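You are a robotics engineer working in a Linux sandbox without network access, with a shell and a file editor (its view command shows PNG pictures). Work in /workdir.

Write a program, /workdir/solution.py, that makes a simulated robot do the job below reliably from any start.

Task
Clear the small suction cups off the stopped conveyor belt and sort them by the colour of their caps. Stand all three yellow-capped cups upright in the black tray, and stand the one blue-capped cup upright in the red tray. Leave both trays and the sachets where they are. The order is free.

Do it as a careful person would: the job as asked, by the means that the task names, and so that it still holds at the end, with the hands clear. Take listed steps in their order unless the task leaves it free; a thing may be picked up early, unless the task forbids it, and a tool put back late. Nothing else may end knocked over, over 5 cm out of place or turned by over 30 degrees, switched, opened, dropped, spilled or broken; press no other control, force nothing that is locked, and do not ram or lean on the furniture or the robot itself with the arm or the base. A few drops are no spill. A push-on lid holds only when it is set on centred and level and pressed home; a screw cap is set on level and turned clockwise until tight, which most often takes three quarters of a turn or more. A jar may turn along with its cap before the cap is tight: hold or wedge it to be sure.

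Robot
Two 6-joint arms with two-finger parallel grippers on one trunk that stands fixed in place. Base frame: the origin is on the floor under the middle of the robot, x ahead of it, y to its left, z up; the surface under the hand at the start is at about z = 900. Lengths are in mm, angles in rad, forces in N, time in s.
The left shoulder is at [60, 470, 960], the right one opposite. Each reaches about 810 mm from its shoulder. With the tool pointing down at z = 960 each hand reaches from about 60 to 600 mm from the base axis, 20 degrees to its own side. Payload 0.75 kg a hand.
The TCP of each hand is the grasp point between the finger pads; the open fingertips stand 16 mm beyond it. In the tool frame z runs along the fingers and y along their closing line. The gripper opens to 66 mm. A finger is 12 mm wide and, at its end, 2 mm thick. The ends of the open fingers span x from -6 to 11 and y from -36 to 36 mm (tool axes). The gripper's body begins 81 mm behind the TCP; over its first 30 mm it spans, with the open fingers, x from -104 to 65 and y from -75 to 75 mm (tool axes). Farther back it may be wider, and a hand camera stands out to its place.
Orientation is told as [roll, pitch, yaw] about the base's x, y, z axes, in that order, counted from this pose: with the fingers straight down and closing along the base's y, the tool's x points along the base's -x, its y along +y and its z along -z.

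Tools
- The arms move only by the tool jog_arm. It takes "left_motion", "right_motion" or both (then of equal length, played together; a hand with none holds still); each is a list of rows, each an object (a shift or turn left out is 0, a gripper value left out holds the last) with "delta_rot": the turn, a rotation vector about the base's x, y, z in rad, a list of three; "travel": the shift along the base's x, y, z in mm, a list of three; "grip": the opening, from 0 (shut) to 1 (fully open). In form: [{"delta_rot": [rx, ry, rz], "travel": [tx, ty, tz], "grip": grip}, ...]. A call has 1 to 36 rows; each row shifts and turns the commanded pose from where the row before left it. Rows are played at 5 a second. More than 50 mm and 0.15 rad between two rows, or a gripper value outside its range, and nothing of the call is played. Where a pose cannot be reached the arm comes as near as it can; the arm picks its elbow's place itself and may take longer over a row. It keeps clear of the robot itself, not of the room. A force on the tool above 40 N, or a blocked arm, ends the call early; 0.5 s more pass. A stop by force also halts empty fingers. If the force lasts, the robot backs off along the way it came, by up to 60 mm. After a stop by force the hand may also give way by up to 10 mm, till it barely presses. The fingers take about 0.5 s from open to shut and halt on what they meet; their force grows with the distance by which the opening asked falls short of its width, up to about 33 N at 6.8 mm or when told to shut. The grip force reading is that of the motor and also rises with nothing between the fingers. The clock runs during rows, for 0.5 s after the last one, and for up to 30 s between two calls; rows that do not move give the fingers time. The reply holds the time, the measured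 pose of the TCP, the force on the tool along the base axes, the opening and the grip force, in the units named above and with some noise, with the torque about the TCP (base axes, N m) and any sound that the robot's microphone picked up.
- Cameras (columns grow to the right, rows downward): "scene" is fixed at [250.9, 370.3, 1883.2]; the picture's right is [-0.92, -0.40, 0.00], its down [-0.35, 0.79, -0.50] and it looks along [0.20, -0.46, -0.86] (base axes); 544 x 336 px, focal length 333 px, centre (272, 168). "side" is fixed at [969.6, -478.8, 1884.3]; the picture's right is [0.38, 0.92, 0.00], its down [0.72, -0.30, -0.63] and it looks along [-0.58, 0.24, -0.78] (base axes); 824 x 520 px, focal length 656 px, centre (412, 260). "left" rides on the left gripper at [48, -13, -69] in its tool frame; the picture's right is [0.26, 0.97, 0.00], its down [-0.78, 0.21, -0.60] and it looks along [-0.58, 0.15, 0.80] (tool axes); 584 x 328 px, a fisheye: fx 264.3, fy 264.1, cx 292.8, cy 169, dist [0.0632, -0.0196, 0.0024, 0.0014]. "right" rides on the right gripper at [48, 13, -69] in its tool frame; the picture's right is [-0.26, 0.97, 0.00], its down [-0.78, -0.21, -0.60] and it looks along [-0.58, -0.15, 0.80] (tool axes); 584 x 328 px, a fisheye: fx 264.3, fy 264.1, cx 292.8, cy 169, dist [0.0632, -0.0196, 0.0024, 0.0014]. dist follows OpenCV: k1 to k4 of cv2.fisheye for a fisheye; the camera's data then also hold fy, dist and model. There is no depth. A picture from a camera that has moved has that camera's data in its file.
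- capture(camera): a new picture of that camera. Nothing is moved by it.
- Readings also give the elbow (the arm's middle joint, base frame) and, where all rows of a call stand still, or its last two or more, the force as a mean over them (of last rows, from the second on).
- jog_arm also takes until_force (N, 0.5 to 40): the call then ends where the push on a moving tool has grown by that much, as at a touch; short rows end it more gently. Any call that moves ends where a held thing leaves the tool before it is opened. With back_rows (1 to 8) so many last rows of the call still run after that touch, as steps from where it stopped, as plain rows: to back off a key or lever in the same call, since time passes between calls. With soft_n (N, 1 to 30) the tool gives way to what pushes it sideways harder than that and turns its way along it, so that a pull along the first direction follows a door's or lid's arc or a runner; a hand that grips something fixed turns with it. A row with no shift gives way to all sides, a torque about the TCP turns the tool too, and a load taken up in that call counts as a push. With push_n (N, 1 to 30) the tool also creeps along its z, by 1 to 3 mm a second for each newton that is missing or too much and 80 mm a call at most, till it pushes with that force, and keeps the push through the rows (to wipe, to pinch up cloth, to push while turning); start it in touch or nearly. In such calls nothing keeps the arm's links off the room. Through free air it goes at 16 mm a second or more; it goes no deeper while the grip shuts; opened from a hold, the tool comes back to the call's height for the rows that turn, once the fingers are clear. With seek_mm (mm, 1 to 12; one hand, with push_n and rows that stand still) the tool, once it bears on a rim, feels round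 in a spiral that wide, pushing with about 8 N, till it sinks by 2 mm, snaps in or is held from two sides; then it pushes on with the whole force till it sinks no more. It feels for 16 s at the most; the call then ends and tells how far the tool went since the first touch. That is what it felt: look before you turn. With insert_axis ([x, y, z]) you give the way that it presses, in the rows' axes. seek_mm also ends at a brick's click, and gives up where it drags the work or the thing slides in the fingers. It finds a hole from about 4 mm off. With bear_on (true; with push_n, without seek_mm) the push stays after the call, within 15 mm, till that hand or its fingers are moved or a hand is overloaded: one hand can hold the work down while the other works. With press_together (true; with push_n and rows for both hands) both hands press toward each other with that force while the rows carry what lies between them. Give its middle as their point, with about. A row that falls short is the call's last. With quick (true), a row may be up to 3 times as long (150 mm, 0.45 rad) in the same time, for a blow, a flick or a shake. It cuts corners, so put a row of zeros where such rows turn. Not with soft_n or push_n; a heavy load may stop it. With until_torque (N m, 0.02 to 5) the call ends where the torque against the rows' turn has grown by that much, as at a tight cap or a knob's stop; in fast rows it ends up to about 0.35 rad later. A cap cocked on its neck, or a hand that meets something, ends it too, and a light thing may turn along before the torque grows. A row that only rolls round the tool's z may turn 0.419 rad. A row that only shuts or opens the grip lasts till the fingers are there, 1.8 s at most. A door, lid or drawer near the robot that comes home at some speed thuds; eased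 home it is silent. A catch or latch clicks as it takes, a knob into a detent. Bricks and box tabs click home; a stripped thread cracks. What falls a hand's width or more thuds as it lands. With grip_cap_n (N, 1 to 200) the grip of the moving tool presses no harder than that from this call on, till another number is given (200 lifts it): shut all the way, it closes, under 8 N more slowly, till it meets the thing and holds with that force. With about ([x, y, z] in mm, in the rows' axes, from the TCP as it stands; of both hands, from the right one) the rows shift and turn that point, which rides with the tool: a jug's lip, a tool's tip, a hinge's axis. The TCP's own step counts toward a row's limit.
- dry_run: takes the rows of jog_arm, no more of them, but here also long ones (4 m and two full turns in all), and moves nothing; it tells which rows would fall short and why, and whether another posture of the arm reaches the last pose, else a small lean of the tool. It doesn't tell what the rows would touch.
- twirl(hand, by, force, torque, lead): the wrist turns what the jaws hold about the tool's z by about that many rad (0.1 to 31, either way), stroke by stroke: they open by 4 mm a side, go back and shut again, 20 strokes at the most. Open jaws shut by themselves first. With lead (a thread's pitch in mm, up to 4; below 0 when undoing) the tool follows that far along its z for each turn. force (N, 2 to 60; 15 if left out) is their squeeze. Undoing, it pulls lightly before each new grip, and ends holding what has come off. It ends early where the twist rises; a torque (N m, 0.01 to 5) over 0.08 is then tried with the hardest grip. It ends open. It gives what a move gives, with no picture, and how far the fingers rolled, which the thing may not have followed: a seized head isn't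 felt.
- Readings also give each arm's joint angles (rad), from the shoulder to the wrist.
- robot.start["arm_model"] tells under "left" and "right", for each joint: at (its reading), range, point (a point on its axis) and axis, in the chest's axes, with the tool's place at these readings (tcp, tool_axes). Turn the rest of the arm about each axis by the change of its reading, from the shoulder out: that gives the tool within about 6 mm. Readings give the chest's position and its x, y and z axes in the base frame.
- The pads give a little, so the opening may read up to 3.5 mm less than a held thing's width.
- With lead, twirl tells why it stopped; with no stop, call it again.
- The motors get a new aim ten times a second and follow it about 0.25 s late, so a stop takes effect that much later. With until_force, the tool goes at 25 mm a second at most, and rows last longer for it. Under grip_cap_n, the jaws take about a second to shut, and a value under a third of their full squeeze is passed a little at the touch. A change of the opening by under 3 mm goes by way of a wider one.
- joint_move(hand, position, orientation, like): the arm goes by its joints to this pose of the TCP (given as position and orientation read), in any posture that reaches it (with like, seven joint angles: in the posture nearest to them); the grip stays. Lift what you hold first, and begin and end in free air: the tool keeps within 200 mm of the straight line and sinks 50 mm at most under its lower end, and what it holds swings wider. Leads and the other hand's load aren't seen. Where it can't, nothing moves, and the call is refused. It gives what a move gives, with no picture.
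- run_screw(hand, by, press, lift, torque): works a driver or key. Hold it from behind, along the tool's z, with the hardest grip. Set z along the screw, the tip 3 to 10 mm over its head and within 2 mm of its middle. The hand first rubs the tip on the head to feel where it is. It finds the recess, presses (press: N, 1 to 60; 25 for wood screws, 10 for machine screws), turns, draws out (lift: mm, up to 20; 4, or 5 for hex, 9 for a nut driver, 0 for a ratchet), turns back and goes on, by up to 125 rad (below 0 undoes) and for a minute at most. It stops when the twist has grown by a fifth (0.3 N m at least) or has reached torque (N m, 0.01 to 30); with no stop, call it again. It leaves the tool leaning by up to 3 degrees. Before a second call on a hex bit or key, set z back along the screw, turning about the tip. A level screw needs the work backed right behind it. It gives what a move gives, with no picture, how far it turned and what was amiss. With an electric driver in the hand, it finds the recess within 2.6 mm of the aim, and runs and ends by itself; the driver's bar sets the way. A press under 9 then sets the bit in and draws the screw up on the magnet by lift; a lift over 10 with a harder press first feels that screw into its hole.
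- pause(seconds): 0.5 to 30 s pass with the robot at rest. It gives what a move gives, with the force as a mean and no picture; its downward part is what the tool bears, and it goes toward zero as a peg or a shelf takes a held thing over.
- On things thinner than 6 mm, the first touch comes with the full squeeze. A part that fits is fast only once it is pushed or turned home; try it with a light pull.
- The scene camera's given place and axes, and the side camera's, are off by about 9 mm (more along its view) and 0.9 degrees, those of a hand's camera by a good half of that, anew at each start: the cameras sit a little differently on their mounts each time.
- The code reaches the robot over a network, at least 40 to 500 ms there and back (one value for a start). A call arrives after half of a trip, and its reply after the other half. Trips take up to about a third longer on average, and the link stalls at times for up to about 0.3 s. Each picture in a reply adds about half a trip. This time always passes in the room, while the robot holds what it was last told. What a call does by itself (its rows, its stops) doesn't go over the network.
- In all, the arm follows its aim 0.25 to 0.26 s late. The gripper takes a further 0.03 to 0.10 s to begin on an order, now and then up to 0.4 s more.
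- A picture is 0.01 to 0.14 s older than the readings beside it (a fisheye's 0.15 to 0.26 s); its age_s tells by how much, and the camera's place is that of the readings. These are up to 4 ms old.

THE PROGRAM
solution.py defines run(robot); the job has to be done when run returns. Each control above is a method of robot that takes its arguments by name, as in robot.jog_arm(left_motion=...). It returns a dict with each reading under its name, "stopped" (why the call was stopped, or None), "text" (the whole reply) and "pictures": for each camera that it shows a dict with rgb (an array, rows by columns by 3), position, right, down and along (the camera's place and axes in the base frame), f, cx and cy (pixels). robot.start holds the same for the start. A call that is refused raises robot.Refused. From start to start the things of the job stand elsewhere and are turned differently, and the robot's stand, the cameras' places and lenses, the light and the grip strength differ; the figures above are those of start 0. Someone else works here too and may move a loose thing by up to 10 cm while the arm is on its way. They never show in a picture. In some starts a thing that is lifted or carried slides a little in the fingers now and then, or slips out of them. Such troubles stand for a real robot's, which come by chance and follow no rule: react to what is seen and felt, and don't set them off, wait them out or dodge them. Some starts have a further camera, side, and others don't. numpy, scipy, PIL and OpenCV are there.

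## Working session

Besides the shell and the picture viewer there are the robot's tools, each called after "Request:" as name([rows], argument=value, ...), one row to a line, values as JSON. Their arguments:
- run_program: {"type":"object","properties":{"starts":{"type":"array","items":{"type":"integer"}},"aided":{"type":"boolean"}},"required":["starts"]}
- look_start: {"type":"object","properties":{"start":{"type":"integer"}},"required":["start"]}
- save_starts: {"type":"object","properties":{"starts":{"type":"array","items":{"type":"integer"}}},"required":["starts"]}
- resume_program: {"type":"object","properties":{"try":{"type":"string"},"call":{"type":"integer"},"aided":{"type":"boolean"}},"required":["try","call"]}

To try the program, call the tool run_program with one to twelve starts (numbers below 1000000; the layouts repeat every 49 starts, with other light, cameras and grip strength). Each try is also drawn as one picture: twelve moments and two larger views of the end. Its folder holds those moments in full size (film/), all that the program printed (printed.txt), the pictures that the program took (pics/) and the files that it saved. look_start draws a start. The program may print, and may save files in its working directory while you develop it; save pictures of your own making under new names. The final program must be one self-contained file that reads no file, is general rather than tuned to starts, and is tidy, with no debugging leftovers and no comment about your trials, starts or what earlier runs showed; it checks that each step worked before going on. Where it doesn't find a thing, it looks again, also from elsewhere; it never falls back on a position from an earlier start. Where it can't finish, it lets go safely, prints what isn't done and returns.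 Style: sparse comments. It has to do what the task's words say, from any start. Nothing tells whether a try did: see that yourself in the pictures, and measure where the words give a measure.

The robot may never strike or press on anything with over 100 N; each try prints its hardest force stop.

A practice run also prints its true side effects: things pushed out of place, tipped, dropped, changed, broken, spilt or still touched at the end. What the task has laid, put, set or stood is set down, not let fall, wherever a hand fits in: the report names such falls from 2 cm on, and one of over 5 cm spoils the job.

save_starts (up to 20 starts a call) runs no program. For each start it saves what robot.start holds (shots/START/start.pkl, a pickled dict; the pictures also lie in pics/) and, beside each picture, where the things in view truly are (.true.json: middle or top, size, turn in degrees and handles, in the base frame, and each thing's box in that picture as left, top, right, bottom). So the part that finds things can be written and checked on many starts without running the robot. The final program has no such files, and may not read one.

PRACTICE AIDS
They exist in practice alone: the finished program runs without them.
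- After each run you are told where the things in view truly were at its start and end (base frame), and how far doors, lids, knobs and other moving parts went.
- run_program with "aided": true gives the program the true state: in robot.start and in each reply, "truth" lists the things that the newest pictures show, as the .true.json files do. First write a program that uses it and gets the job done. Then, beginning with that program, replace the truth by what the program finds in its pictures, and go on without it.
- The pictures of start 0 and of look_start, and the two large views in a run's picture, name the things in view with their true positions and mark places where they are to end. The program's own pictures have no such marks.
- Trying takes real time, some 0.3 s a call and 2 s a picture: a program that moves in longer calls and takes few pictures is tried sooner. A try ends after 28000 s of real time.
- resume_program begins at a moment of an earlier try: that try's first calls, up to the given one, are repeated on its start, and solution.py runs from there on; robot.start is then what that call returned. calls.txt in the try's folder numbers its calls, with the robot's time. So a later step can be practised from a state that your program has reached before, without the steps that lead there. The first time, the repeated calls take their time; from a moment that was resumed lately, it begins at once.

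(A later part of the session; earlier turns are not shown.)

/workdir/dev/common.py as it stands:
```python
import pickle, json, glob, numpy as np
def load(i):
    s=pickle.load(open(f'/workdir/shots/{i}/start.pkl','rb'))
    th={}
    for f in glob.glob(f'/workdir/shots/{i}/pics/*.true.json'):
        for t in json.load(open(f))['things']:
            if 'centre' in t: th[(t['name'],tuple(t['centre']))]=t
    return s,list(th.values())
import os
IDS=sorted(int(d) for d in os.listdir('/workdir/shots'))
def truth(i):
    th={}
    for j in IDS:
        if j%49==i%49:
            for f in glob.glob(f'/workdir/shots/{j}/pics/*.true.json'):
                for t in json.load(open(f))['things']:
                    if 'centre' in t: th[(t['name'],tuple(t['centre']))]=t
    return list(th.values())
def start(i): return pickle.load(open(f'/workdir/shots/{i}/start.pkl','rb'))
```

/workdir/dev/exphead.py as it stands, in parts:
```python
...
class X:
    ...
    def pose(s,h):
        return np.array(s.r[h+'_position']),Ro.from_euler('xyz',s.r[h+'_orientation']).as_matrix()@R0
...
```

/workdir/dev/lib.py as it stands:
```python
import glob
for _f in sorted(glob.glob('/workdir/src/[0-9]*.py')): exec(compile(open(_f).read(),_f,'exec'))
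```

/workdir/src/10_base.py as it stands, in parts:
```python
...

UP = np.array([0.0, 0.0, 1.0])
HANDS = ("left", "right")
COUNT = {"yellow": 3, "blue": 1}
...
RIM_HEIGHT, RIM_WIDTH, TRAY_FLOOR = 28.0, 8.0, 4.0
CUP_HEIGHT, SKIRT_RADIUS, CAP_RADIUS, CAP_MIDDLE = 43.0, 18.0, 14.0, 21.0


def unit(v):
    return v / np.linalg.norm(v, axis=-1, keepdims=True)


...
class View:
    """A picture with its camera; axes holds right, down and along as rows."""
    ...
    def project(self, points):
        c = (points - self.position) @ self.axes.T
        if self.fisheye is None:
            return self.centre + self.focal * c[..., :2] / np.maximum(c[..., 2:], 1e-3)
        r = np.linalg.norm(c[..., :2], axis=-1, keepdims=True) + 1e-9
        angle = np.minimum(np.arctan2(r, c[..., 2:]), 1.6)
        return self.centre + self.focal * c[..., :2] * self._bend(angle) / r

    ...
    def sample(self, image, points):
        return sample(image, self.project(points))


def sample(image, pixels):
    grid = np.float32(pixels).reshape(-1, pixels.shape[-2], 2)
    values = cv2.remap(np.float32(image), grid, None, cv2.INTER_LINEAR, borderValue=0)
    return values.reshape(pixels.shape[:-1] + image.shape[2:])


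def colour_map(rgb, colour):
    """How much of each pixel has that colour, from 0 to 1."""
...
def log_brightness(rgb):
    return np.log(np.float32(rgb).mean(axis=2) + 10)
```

```bash
cd /workdir; cat > src/30_hand.py <<'EOF'


def read_pose(reading, hand):
    axes = Rotation.from_euler("xyz", reading[hand + "_orientation"]).as_matrix() @ DOWNWARD
    return np.array(reading[hand + "_position"], float), axes


def finger_outline(width):
    """Points on the outline of both fingers' ends in the tool frame, and points just inside it."""
    t = np.linspace(0.1, 0.9, 12)[:, None]
    edge, inside = [], []
    for side in (-1, 1):
        back, front = (np.array([x, side * width / 2, 15.5]) for x in (-0.75, 8.85))
        for start, span, inward in ((back, [-14.8, 4 * side, -40], [1, 0, 0]),
                                    (back, front - back, [0, 0, -1]),
                                    (front + [0, 2 * side, 0], [8, 18 * side, -40], [-1, 0, 0])):
            edge.append(start + t * span)
            inside.append(edge[-1] + inward)
    return np.array(edge), np.array(inside)


def tool_view(picture, pose):
    """A hand camera's picture, with the camera where it is said to be in the tool frame."""
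    view = View(picture)
    view.position = (view.position - pose[0]) @ pose[1]
    view.axes = view.axes @ pose[1]
    return view


def fit_mount(views, width):
    """Where the hand camera really sits in the tool frame, from the dark fingers in its pictures."""
    view = views[0]
    edge, inside = finger_outline(width)
    pixels = view.project(edge)
    tangent = unit(np.gradient(pixels, axis=1))
    normal = tangent[..., ::-1] * [1, -1]
    normal *= -np.sign(((view.project(inside) - pixels) * normal).sum(axis=-1, keepdims=True))
    edge, normal = edge.reshape(-1, 3), normal.reshape(-1, 2)
    images = [log_brightness(v.rgb) for v in views]

    def contrast(shifts, blur, reach):
        pixels = view.project(edge - shifts[:, None])
        rises = [sample(image, pixels + reach * normal) - sample(image, pixels - reach * normal)
                 for image in (cv2.GaussianBlur(image, (0, 0), blur) for image in images)]
        return np.tanh(np.array(rises) / 0.8).mean(axis=(0, 2))

    shift = np.zeros(3)
    for step, count, blur, reach in ((1.5, 10, 2.0, 4.0), (0.5, 5, 1.0, 2.0), (0.2, 4, 0.8, 1.5)):
        steps = np.arange(-count, count + 1) * step
        shifts = shift + (np.stack(np.meshgrid(steps, steps, 1.5 * steps), -1).reshape(-1, 3)) @ view.axes
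        scores = contrast(shifts, blur, reach)
        shift = shifts[np.argmax(scores)]
    return view.position + shift, scores.max()


def circle(count):
    angles = np.linspace(0, 2 * np.pi, count, endpoint=False)
    return np.c_[np.cos(angles), np.sin(angles)]


def solid(profile, centre, axis):
    """Points on the rings of a turned shape, given as radii and heights over the cap's middle."""
    across = np.linalg.svd(axis[None])[2][1:]
    return np.vstack([centre + radius * circle(32) @ across + height * axis for radius, height in profile])


def outside(pixels, shape):
    """How far pixels lie outside the convex hull of a shape's pixels; negative inside."""
    directions = circle(180).T
    return (pixels @ directions - (shape @ directions).max(axis=0)).max(axis=1)
EOF
sed -i 's/^UP = np.array(\[0.0, 0.0, 1.0\])/UP = np.array([0.0, 0.0, 1.0])\nDOWNWARD = np.diag([-1.0, 1.0, -1.0])/' src/10_base.py
cat > dev/t4.py <<'EOF'
from common import *
from lib import *
np.set_printoptions(precision=2,suppress=True,linewidth=200)
L=pickle.load(open('../runs/007_start3/log.pkl','rb'))
s=L[0][2]; D=[]
for hand in HANDS:
    caps=[e for e in L if e[0]=='cap' and e[1]==hand]
    vs=[tool_view(s['pictures'][hand],read_pose(s,hand))]+[tool_view(e[2]['pictures'][hand],read_pose(e[3],hand)) for e in caps[:6]]
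    for v in vs: print(hand,v.position,*fit_mount([v],66))
    m,_=fit_mount(vs,66)
    for e in caps[:6]:
        p,R=read_pose(e[3],hand); v=tool_view(e[2]['pictures'][hand],(p,R)); v.position=m
        for t in e[3]['truth']:
            if 'yellow' not in t['name']: continue
            c=(np.array(t['centre'])-p)@R; px=v.project(c)
            if not(30<px[0]<550 and 15<px[1]<310): continue
            n,lab=cv2.connectedComponents(np.uint8(colour_map(v.rgb,'yellow')>0.5))
            ys,xs=np.nonzero(lab); k=np.argmin(np.hypot(xs-px[0],ys-px[1]))
            if np.hypot(xs[k]-px[0],ys[k]-px[1])>25: continue
            cs,_=cv2.findContours(np.uint8(lab==lab[ys[k],xs[k]]),cv2.RETR_EXTERNAL,cv2.CHAIN_APPROX_NONE)
            D.append((hand,v,c,R[2].copy(),np.float64(cs[0][:,0])))
def prof(q): return ((14,q[0]),(14,q[1]),(q[2],9))
def fit(d,q,ax=False):
    h,v,c,up,pts=d
    f=lambda x: outside(pts,v.project(solid(prof(q),x[:3],unit(up+(x[3:] if ax else 0)))))+0.5
    g=(lambda x: np.r_[f(x),x[3:]*3]) if ax else f
    return least_squares(g,np.r_[c,np.zeros(3 if ax else 0)],loss='cauchy',f_scale=1.0,diff_step=None,x_scale=[1,1,1]+[.05]*(3 if ax else 0))
from scipy.optimize import minimize
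r=minimize(lambda q:sum(fit(d,q).cost for d in D if d[0]=='left'),[-10,6,11.5],method='Nelder-Mead',options={'maxfev':80,'initial_simplex':np.array([-10,6,11.5])+np.vstack([np.zeros(3),np.eye(3)])}); print(r.x); q=r.x
ims=[]
for d in D:
    r=fit(d,q); r2=fit(d,q,True); print(d[0],d[2],r.x,r.x-d[2],np.mean(np.abs(r.fun)<1.2).round(2),len(d[4]),'|',r2.x[:3]-d[2],np.degrees(unit(d[3]+r2.x[3:])-d[3]))
    v=d[1]; px=v.project(r.x); im=cv2.getRectSubPix(np.uint8(np.clip(v.rgb,0,255)),(130,130),(round(px[0])-.5,round(px[1])-.5)); im=cv2.resize(im,None,fx=3,fy=3)
    o=np.round(px)-65
    for p in d[4]: cv2.circle(im,tuple(np.int32((p-o+.5)*3)),1,(0,0,255),-1)
    for p in v.project(solid(prof(q),r.x,d[3])): cv2.circle(im,tuple(np.int32((p-o+.5)*3)),1,(255,0,0),-1)
    ims.append(im)
ims=(ims+[ims[0]*0]*12)[:12]
cv2.imwrite('m.png',np.vstack([np.hstack(ims[k:k+4]) for k in range(0,12,4)])[...,::-1])
EOF
cd dev; python3 t4.py
```

```text
left [ 47.3  -12.97 -69.8 ] [ 47.69 -14.83 -65.42] 0.8081904
left [ 47.03 -12.35 -69.43] [ 47.6  -14.89 -65.17] 0.9059429
left [ 46.97 -12.58 -69.5 ] [ 47.61 -14.82 -65.24] 0.9148678
left [ 47.14 -12.52 -69.13] [ 47.41 -14.87 -64.93] 0.9117012
left [ 47.07 -12.27 -69.46] [ 47.64 -14.8  -65.2 ] 0.8843606
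left [ 47.03 -12.41 -69.29] [ 47.65 -14.85 -65.58] 0.88257736
left [ 46.93 -12.1  -69.43] [ 47.44 -14.82 -64.81] 0.87994164
right [ 48.14  13.16 -69.87] [ 51.91  15.72 -75.64] 0.74106115
right [ 47.44  13.13 -69.33] [ 52.02  15.69 -75.83] 0.8335797
right [ 47.54  13.28 -69.39] [ 51.94  15.8  -75.47] 0.84169865
right [ 47.68  13.27 -69.18] [ 52.12  15.8  -75.79] 0.8689883
right [ 47.52  12.99 -69.74] [ 52.04  15.74 -76.06] 0.8765183
right [ 47.52  12.99 -69.32] [ 52.06  15.75 -75.82] 0.9014101
right [ 47.29  13.28 -69.18] [ 51.98  15.77 -75.62] 0.9115471
[-11.02   5.97   6.31]
left [ -3.22   2.1  121.76] [ -9.05  -0.06 120.69] [-5.84 -2.16 -1.06] 0.62 136 | [-1.99 -2.47 -2.75] [-17.88   6.47  23.19]
left [-2.8   1.46 90.27] [-8.31 -0.45 91.23] [-5.51 -1.91  0.96] 0.55 171 | [-4.22 -2.09 -0.74] [-8.45 -0.83  7.85]
left [-1.38  0.73 61.4 ] [-5.67 -1.09 59.15] [-4.3  -1.82 -2.25] 0.59 203 | [-3.75 -1.81 -2.51] [-4.88  1.22  4.11]
left [-2.26  0.21 35.77] [-5.55 -1.41 32.11] [-3.29 -1.62 -3.66] 0.61 239 | [-3.34 -1.59 -3.51] [-0.11  1.09  0.07]
left [-0.96 -0.16 20.35] [-3.23 -1.86 15.57] [-2.27 -1.7  -4.78] 0.61 277 | [-2.55 -1.53 -4.4 ] [ 1.65  2.02 -1.2 ]
left [-1.41 -0.3  10.65] [-3.18 -2.01  5.34] [-1.77 -1.71 -5.32] 0.6 305 | [-2.33 -1.54 -4.58] [ 2.55  1.67 -1.84]
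right [ -4.76  -2.16 120.01] [-11.89  -3.39 130.92] [-7.12 -1.23 10.92] 0.56 133 | [-5.69 -0.99  6.95] [-10.99  -2.06   8.64]
right [ -0.68  98.17 118.95] [ -5.25  99.42 128.98] [-4.57  1.25 10.03] 0.66 107 | [-3.87  0.77  7.89] [-0.48 11.06  1.72]
right [-168.65   26.9   219.33] [-188.57   22.69  239.09] [-19.91  -4.21  19.75] 0.96 57 | [-17.94  -4.19  17.31] [-2.83  2.92  1.95]
right [29.38 48.03 68.56] [24.98 49.51 76.02] [-4.4   1.48  7.46] 0.58 170 | [-4.56  1.45  7.28] [-5.83  2.77  4.16]
right [-0.13 99.09 87.09] [ -2.6  100.58  92.24] [-2.47  1.5   5.15] 0.65 127 | [-1.84  0.95  3.68] [-1.28  7.52  1.49]
right [-167.98   27.43  187.4 ] [-186.51   25.85  204.41] [-18.53  -1.58  17.01] 0.98 60 | [-17.71  -1.65  16.06] [-0.63 -0.6   0.38]
right [ -0.11 100.11  57.93] [ -2.03 103.93  63.53] [-1.93  3.82  5.59] 0.5 149 | [-0.88  2.54  2.96] [-3.64 10.59  3.75]
right [-168.22   28.65  157.94] [-179.61   29.65  165.88] [-11.39   1.     7.94] 0.95 65 | [-11.91   1.15   8.53] [-0.01  3.23  0.16]
right [36.99 60.52 11.11] [35.14 67.23 17.16] [-1.85  6.7   6.05] 0.27 244 | [-0.73  5.53  4.4 ] [-22.02  20.2   35.58]
right [ -0.02 100.56  34.01] [ -1.79 107.9   42.99] [-1.77  7.34  8.98] 0.31 179 | [2.47 1.73 2.92] [-15.9   18.26  19.84]
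right [-167.99   29.29  134.39] [-178.61   32.33  142.22] [-10.62   3.04   7.82] 0.99 69 | [-11.46   3.21   8.67] [0.22 3.59 0.05]
right [36.24 60.92 -3.77] [34.69 68.51  1.84] [-1.55  7.59  5.61] 0.28 283 | [4.44 2.82 0.82] [ -4.03 -22.28   7.97]
right [ -0.81 100.96  19.05] [ -2.36 108.69  27.28] [-1.55  7.73  8.23] 0.35 208 | [0.38 5.42 6.24] [-14.19  22.77  20.42]
right [-168.98   29.7   119.1 ] [-179.78   33.69  125.79] [-10.8    4.     6.69] 0.99 72 | [-13.18   4.43   8.77] [ 2.25  4.52 -1.02]
right [ 35.93  61.32 -15.01] [34.59 69.34 -9.84] [-1.34  8.02  5.18] 0.2 506 | [-1.19  8.13  5.06] [ 9.88 -1.26 -4.72]
right [ -1.12 101.36   7.81] [10.88 93.38 -0.  ] [12.   -7.98 -7.81] 0.16 506 | [14.58 -8.61 -9.79] [ 2.34 30.08  9.13]
right [-169.29   30.09  107.86] [-178.35   34.6   112.93] [-9.05  4.51  5.07] 0.95 75 | [-11.96   4.76   7.21] [ 2.54 -0.44 -1.44]
```

View /workdir/dev/m.png

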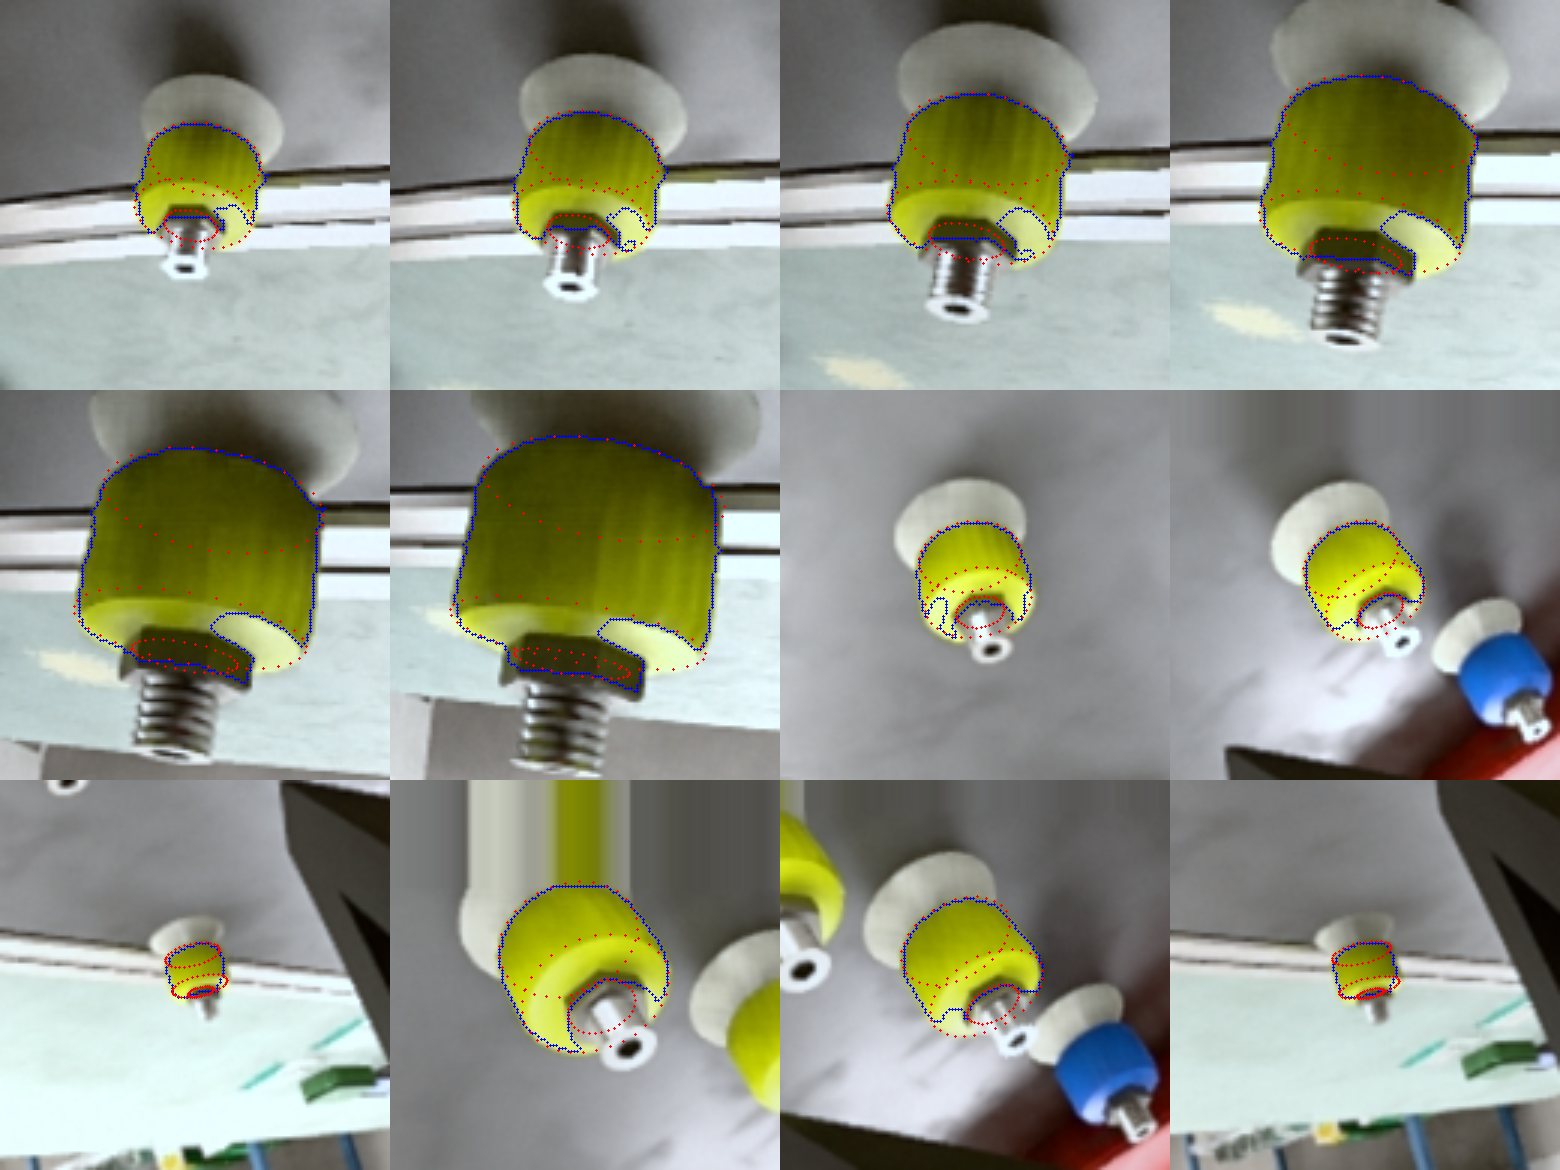

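```bash
cd /workdir; df -h . | tail -1; cat runs/007_start3/calls.txt | head -12; python3 - <<'EOF'
import re
p='/workdir/src/30_hand.py'
s=open(p).read()
s=s[:s.index('def circle(count)')]
s+='''def circle(count):
    angles = np.linspace(0, 2 * np.pi, count, endpoint=False)
    return np.c_[np.cos(angles), np.sin(angles)]


def solid(profile, centre, axis):
    """Points on the rings of a turned shape, given as radii and heights over the cup's middle."""
    first = unit(np.cross(axis, [0.36, 0.48, 0.8]))
    ring = circle(32) @ np.array([first, np.cross(axis, first)])
    return np.vstack([centre + radius * ring + height * axis for radius, height in profile])


def outside(pixels, shape):
    """How far pixels lie outside the convex hull of a shape's pixels; negative inside."""
    directions = circle(180).T
    return (pixels @ directions - (shape @ directions).max(axis=0)).max(axis=1)


def outline(shape, count=60):
    """Evenly spaced points round the convex hull of a shape's pixels, with their outward normals."""
    hull = cv2.convexHull(np.float32(shape))[:, 0].astype(float)
    hull = np.vstack([hull, hull[:1]])
    way = np.r_[0, np.cumsum(np.linalg.norm(np.diff(hull, axis=0), axis=1))]
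    places = np.linspace(0, way[-1], count, endpoint=False)
    points = np.c_[np.interp(places, way, hull[:, 0]), np.interp(places, way, hull[:, 1])]
    normals = unit(np.roll(points, -1, 0) - np.roll(points, 1, 0))[:, ::-1] * [1, -1]
    return points, normals * np.sign((normals * (points - points.mean(axis=0))).sum())


def chroma(rgb, colour):
    r, g, b = np.moveaxis(cv2.GaussianBlur(rgb, (0, 0), 0.7), -1, 0)
    return np.minimum(1.25 * r, g) - b if colour == "yellow" else b - r


def colour_edges(image, shape, share):
    """Where the colour ends near a shape's outline, sought within that share of the shape's radius."""
    points, normals = outline(shape)
    reach = max(share * np.linalg.norm(points - points.mean(axis=0), axis=1).mean(), 2.0)
    offsets = np.arange(-reach, reach, 0.33)
    places = points[:, None] + offsets[:, None] * normals[:, None]
    inner, outer = (sample(image, places + k * normals[:, None]) for k in (-1.5, 1.5))
    beyond = sample(image, places + 3.5 * normals[:, None])
    in_picture = sample(np.ones_like(image), places + 3.5 * normals[:, None]) > 0.99
    drop = (inner - outer) * in_picture * (beyond < 0.45 * inner)
    best = np.argmax(drop, axis=1)
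    rows = np.arange(len(points))
    return places[rows, best][drop[rows, best] > 12]


def fit_cap(view, colour, centre, axis=UP, free_axis=False):
    """Fit the cap's outline, starting from a guess; gives the middle, the axis and the share that matches."""
    image = chroma(view.rgb, colour)
    state = np.r_[centre, np.zeros(3 * free_axis)]

    def tilted(x):
        return unit(axis + x[3:] / 50) if free_axis else axis

    def shape(x):
        return view.project(solid(CAP_SHAPE, x[:3], tilted(x)))

    def misfit(x):
        return np.r_[outside(edges, shape(x)), x[3:] / 10]

    for share in (0.6, 0.3, 0.12):
        edges = colour_edges(image, shape(state), share)
        if len(edges) < 12:
            return centre, axis, 0.0
        state = least_squares(misfit, state, loss="cauchy", f_scale=6 * share, xtol=1e-4, max_nfev=20).x
    slack = 0.7 + 0.012 * np.ptp(edges, axis=0).max()
    return state[:3], tilted(state), np.sum(np.abs(outside(edges, shape(state))) < slack) / 60


def cap_guesses(view, colour):
    """Rough middles of the caps in a close picture, from the direction and size of their patches."""
    mask = cv2.morphologyEx(np.uint8(colour_map(view.rgb, colour) > 0.3), cv2.MORPH_OPEN, np.ones((3, 3)))
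    guesses = []
    for contour in cv2.findContours(mask, cv2.RETR_EXTERNAL, cv2.CHAIN_APPROX_NONE)[0]:
        if cv2.contourArea(contour) > 60:
            rays = view.rays(outline(contour[:, 0])[0])
            middle = unit(rays.mean(axis=0))
            away = (CAP_RADIUS - 0.5) / np.linalg.norm(rays - middle, axis=1).mean()
            guesses.append(view.position + away * middle)
    return guesses
'''
open(p,'w').write(s)
p='/workdir/src/10_base.py'
s=open(p).read()
s=s.replace("CUP_HEIGHT, SKIRT_RADIUS, CAP_RADIUS, CAP_MIDDLE = 43.0, 18.0, 14.0, 21.0\n","""CUP_HEIGHT, SKIRT_RADIUS, CAP_RADIUS, CAP_MIDDLE = 43.0, 18.0, 14.0, 21.0
CAP_SHAPE = [(14.0, -11.0), (14.0, 6.0), (8.0, 8.5)]
""")
open(p,'w').write(s)
EOF
cat > dev/t4.py <<'EOF'
from common import *
from lib import *
import time
np.set_printoptions(precision=2,suppress=True,linewidth=200)
L=pickle.load(open('../runs/007_start3/log.pkl','rb'))
s=L[0][2]; ims=[]
for hand in HANDS:
    caps=[e for e in L if e[0]=='cap' and e[1]==hand]
    vs=[tool_view(s['pictures'][hand],read_pose(s,hand))]+[tool_view(e[2]['pictures'][hand],read_pose(e[3],hand)) for e in caps[:2]]
    m,_=fit_mount(vs,66)
    for e in caps[:8 if hand=='left' else 2]:
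        p,R=read_pose(e[3],hand); v=View(e[2]['pictures'][hand]); v.position=p+R@m
        for col in COUNT:
          T=[np.array(t['centre']) for t in e[3]['truth'] if col in t['name']]
          for g in cap_guesses(v,col):
            t0=time.time(); c,_,q=fit_cap(v,col,g); t0=time.time()-t0
            c2,ax,q2=fit_cap(v,col,c,free_axis=True)
            t=min(T,key=lambda t:np.linalg.norm(t-c))
            print(hand,col,'true',(t-p)@R,'guess',(g-t)@R,'fit',(c-t)@R,round(q,2),'free',(c2-t)@R,np.degrees(ax[:2]),round(q2,2),round(t0,2),c[2].round())
            if np.linalg.norm(t-c)>60: continue
            px=v.project(c); im=cv2.getRectSubPix(np.uint8(np.clip(v.rgb,0,255)),(130,130),(round(px[0])-.5,round(px[1])-.5)); im=cv2.resize(im,None,fx=3,fy=3)
            o=np.round(px)-65; sh=v.project(solid(CAP_SHAPE,c,UP))
            for pp in colour_edges(chroma(v.rgb,col),sh,0.12): cv2.circle(im,tuple(np.int32((pp-o+.5)*3)),2,(0,0,255),-1)
            for pp in sh: cv2.circle(im,tuple(np.int32((pp-o+.5)*3)),1,(255,0,0),-1)
            ims.append(im)
ims=(ims+[ims[0]*0]*16)[:16]
cv2.imwrite('m.png',np.vstack([np.hstack(ims[k:k+4]) for k in range(0,16,4)])[...,::-1])
EOF
cd dev; python3 t4.py
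```

```text
/dev/vda        252G  1.9G   80G   3% /
1 2.8 s jog_arm
2 4.5 s jog_arm
3 4.7 s capture
4 6.2 s jog_arm
5 6.4 s capture
6 8.0 s jog_arm
7 8.1 s capture
8 9.7 s jog_arm
9 9.8 s capture
10 11.2 s jog_arm
11 11.3 s capture
12 12.5 s jog_arm
left yellow true [  18.04 -187.71  109.33] guess [-309.55 -270.57  305.81] fit [-318.69 -282.03  313.16] 0.93 free [-326.29 -291.57  323.5 ] [1.2  6.28] 0.93 0.02 867.0
left yellow true [ -3.22   2.1  121.76] guess [  2.38  -3.87 -19.25] fit [-5.66 -2.13 -3.62] 0.87 free [-5.72 -1.82 -3.19] [-1.06  5.25] 0.92 0.02 927.0
left yellow true [  18.04 -187.71  109.33] guess [ -1.82  19.4  -24.59] fit [-7.92 -2.32 -6.79] 0.78 free [-7.62 -1.75 -7.29] [-1.28 -2.21] 0.78 0.02 931.0
left yellow true [  18.45 -188.35   77.85] guess [-365.53 -352.08  368.98] fit [-398.78 -396.48  408.77] 0.57 free [-347.19 -328.02  342.55] [38.85  4.56] 0.78 0.02 841.0
left yellow true [-2.8   1.46 90.27] guess [  3.24  -3.49 -17.14] fit [-4.83 -1.92 -3.58] 0.87 free [-5.14 -1.66 -2.74] [-0.62  3.24] 0.87 0.02 927.0
left yellow true [  18.45 -188.35   77.85] guess [-6.94  0.19 -2.01] fit [-18.25 -53.82  42.42] 0.63 free [-18.18 -53.2   41.86] [-0.19  0.83] 0.65 0.02 899.0
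left yellow true [-1.38  0.73 61.4 ] guess [  3.68  -3.24 -14.78] fit [-4.04 -1.75 -4.45] 0.85 free [-4.19 -1.54 -4.13] [0.33 2.61] 0.85 0.01 927.0
left yellow true [  97.24 -163.77   -9.84] guess [-157.13 -303.65  263.08] fit [-66.09  56.1   -9.07] 0.2 free [-66.09  56.1   -9.07] [0. 0.] 0.0 0.04 967.0
left yellow true [-2.26  0.21 35.77] guess [  3.83  -3.01 -11.39] fit [-3.02 -1.73 -5.58] 0.87 free [-3.18 -1.55 -5.12] [0.18 2.22] 0.88 0.02 927.0
left yellow true [-0.96 -0.16 20.35] guess [  4.23  -2.85 -10.53] fit [-2.34 -1.8  -5.99] 0.9 free [-2.74 -1.58 -5.32] [-1.44  1.44] 0.9 0.02 927.0
left yellow true [-1.41 -0.3  10.65] guess [ 4.39 -2.88 -9.85] fit [-1.99 -1.77 -6.04] 0.88 free [-2.33 -1.62 -5.59] [-1.92  1.16] 0.92 0.02 927.0
left yellow true [-1.41 -0.3  10.65] guess [-14.28  15.83 173.48] fit [-14.28  15.83 173.48] 0.0 free [-14.28  15.83 173.48] [0. 0.] 0.0 0.0 792.0
left yellow true [  20.78 -190.13   -1.96] guess [-313.61 -284.78  261.8 ] fit [-317.07 -290.12  263.04] 0.93 free [-336.58 -315.95  280.73] [-4.42  9.81] 1.0 0.03 910.0
left yellow true [-2.13  1.52 10.29] guess [ 16.51  -2.52 -30.24] fit [-0.79 -1.57 -6.56] 0.48 free [-1.84 -1.14 -5.07] [-2.44  2.52] 0.63 0.03 928.0
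left yellow true [-2.13  1.52 10.29] guess [  0.86  16.48 127.73] fit [  0.86  16.48 127.73] 0.0 free [  0.86  16.48 127.73] [0. 0.] 0.0 0.0 820.0
left yellow true [  39.21 -189.9    23.58] guess [-299.1  -274.77  266.26] fit [-304.79 -281.25  267.48] 0.88 free [-322.03 -306.4   287.1 ] [-5.08 11.02] 0.92 0.02 895.0
left yellow true [-1.07  1.66  9.77] guess [ 14.63  -2.57 -27.67] fit [-2.07 -1.68 -5.7 ] 0.58 free [-3.37 -1.14 -3.88] [-3.91  2.74] 0.68 0.02 959.0
right yellow true [-168.65   26.9   219.33] guess [-358.94  -34.11  -64.61] fit [-291.86  -32.76  -92.95] 0.77 free [-238.61  -29.64 -113.32] [-10.87  -0.75] 0.68 0.02 1151.0
right yellow true [-168.65   26.9   219.33] guess [-2.33 -4.46  0.41] fit [-22.19  -3.77  21.27] 0.83 free [-20.14  -3.79  18.64] [0.56 1.77] 0.85 0.03 914.0
right yellow true [ -4.76  -2.16 120.01] guess [  13.3  -560.38  131.7 ] fit [   3.82 -937.51  326.84] 0.63 free [  12.83 -794.4   249.52] [ 15.79 -19.43] 0.72 0.04 628.0
right yellow true [ -4.76  -2.16 120.01] guess [  3.69   1.55 -18.64] fit [-5.79 -0.78  2.72] 0.9 free [-5.98 -1.01  3.77] [-3.09 -4.79] 0.9 0.02 922.0
right yellow true [ -0.68  98.17 118.95] guess [ 2.83 -6.43 -6.  ] fit [-4.86  0.46  8.  ] 0.97 free [-4.92  0.94  8.88] [-3.45 -0.75] 0.97 0.03 917.0
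right blue true [-49.69 163.34 149.44] guess [ 1.39 -4.84  6.64] fit [-3.59 -2.71  6.22] 0.93 free [-0.73 -2.69 10.62] [ 4.55 26.75] 0.7 0.03 917.0
right yellow true [-167.98   27.43  187.4 ] guess [-369.04  -33.06  -36.38] fit [-316.78  -33.93  -59.26] 0.72 free [-262.42  -29.82  -79.35] [-10.97  -1.38] 0.65 0.03 1135.0
right yellow true [-167.98   27.43  187.4 ] guess [-0.36 -2.35 -0.9 ] fit [-19.87  -1.24  17.52] 0.85 free [-17.9   -1.22  15.04] [-2.19  2.32] 0.85 0.02 916.0
right yellow true [-0.13 99.09 87.09] guess [ 4.38 -5.27 -5.61] fit [-3.56  2.42  7.48] 0.85 free [-3.49  2.56  7.56] [-2.58  0.09] 0.87 0.03 916.0
right yellow true [29.38 48.03 68.56] guess [  0.7   -2.96 -10.08] fit [-4.68  1.28  6.2 ] 0.77 free [-3.87  0.96  5.41] [-6.11 -9.62] 0.75 0.02 918.0
right blue true [-49.25 164.14 117.65] guess [ 1.58 -1.76  8.8 ] fit [-1.67 -1.34  5.39] 0.87 free [ 0.86 -2.39  6.83] [-0.57 20.98] 0.57 0.03 917.0
```

View /workdir/dev/m.png

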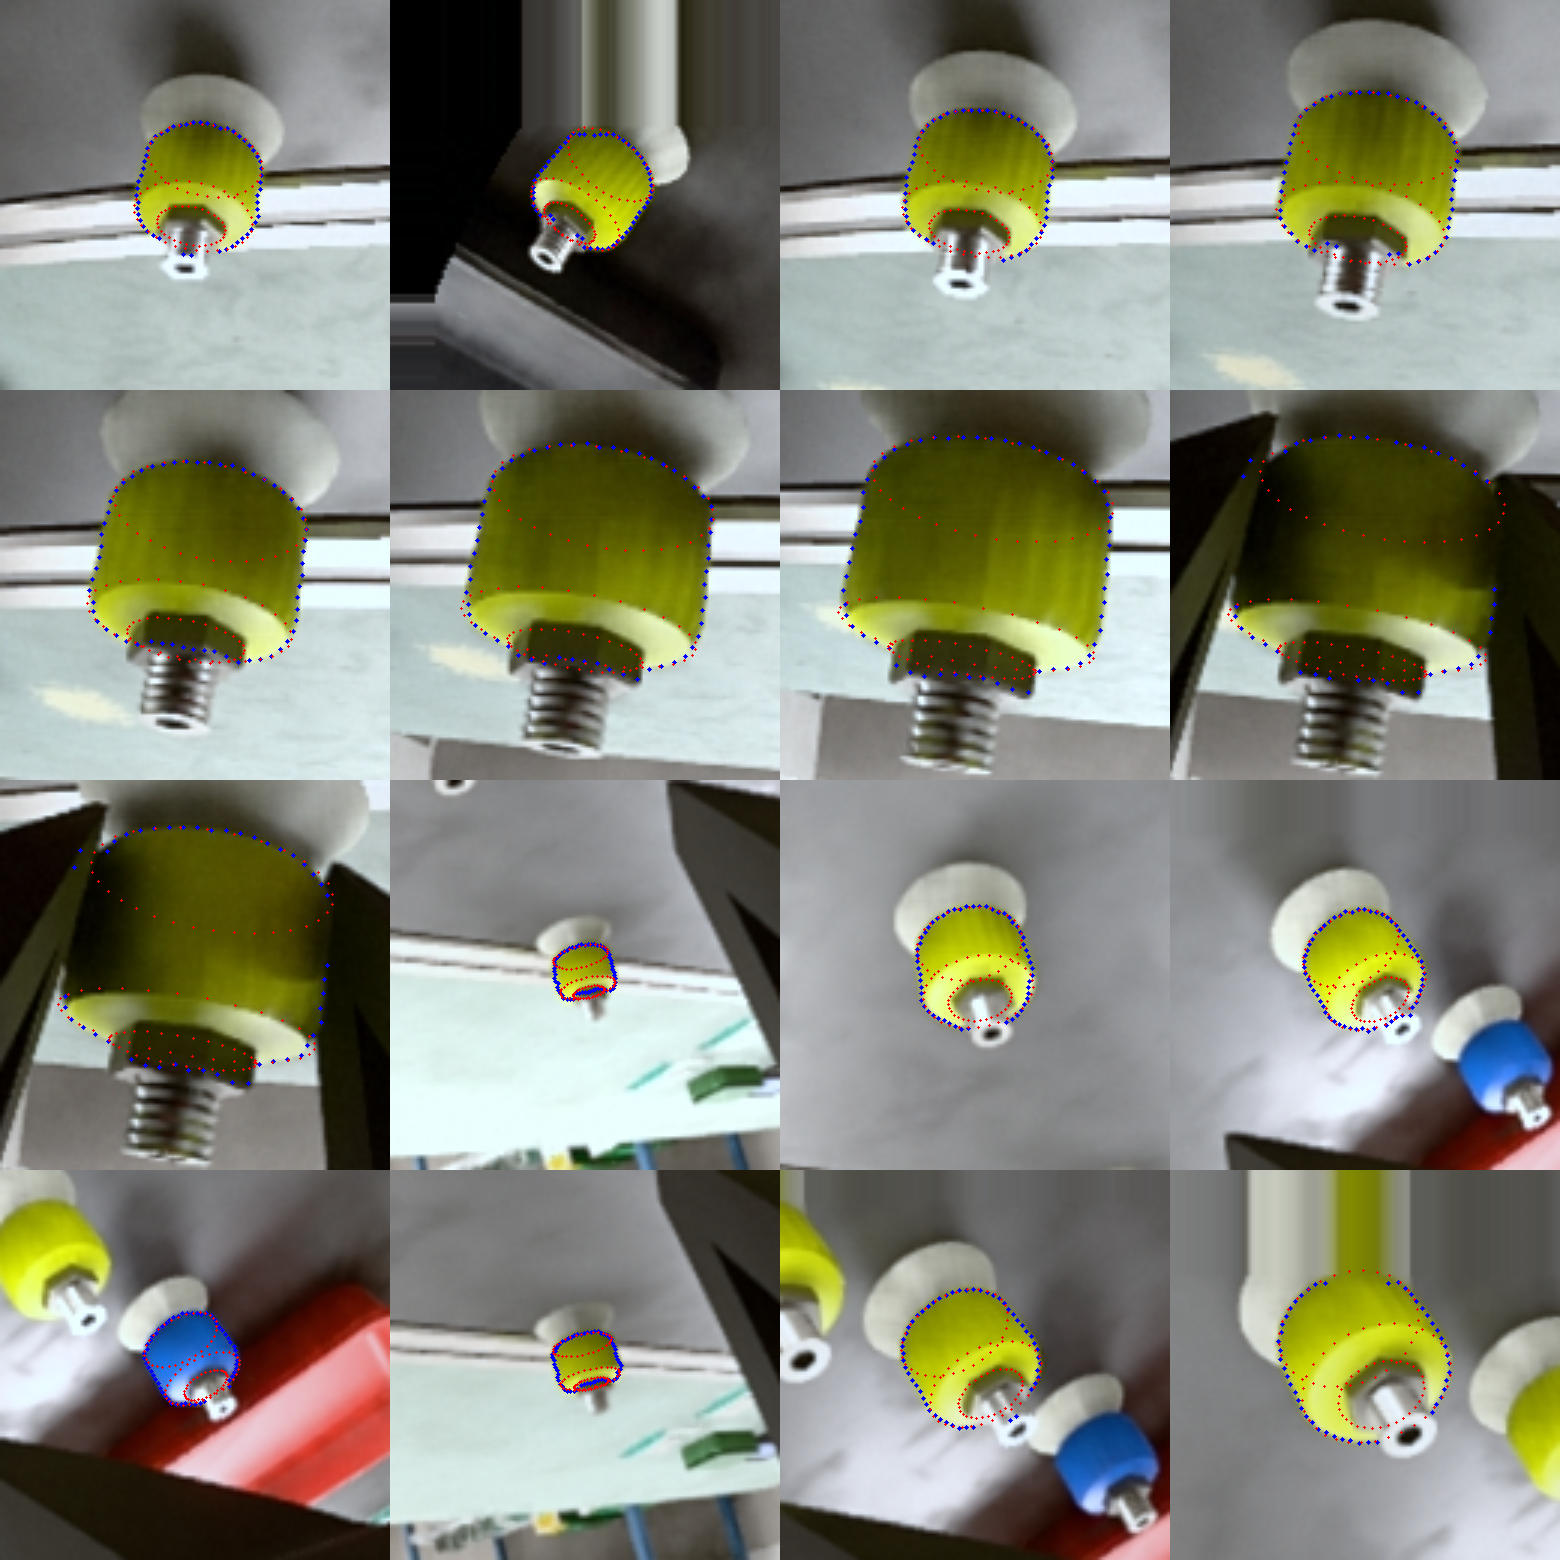

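```bash
cd /workdir/dev; cat > t5.py <<'EOF'
from common import *
from lib import *
np.set_printoptions(precision=2,suppress=True,linewidth=200)
L=pickle.load(open('../runs/007_start3/log.pkl','rb'))
s=L[0][2]; ims=[]
for hand,k in (('left',1),('left',3),('left',5),('right',0)):
    caps=[e for e in L if e[0]=='cap' and e[1]==hand]
    m,_=fit_mount([tool_view(e[2]['pictures'][hand],read_pose(e[3],hand)) for e in caps[:2]],66)
    e=caps[k]
    p,R=read_pose(e[3],hand); v=View(e[2]['pictures'][hand]); v.position=p+R@m
    g=min(cap_guesses(v,'yellow'),key=lambda g:np.linalg.norm(g-p))
    c,ax,q=fit_cap(v,'yellow',g,free_axis=True)
    px=v.project(c); im=cv2.getRectSubPix(np.uint8(255*np.clip(v.rgb/255,0,1)**.7),(180,180),(round(px[0])-.5,round(px[1])-.5)); im=cv2.resize(im,None,fx=4.5,fy=4.5,interpolation=cv2.INTER_CUBIC)
    o=np.round(px)-90
    for prof,col in ((CAP_SHAPE,(255,0,0)),([(18,-21),(4,22),(7.5,12.5)],(0,255,255))):
        for pp in v.project(solid(prof,c,ax)): cv2.circle(im,tuple(np.int32((pp-o+.5)*4.5)),2,col,-1)
    ims.append(im)
cv2.imwrite('m.png',np.vstack([np.hstack(ims[k:k+2]) for k in range(0,4,2)])[...,::-1])
EOF
python3 t5.py
```

```text
(no output)
```

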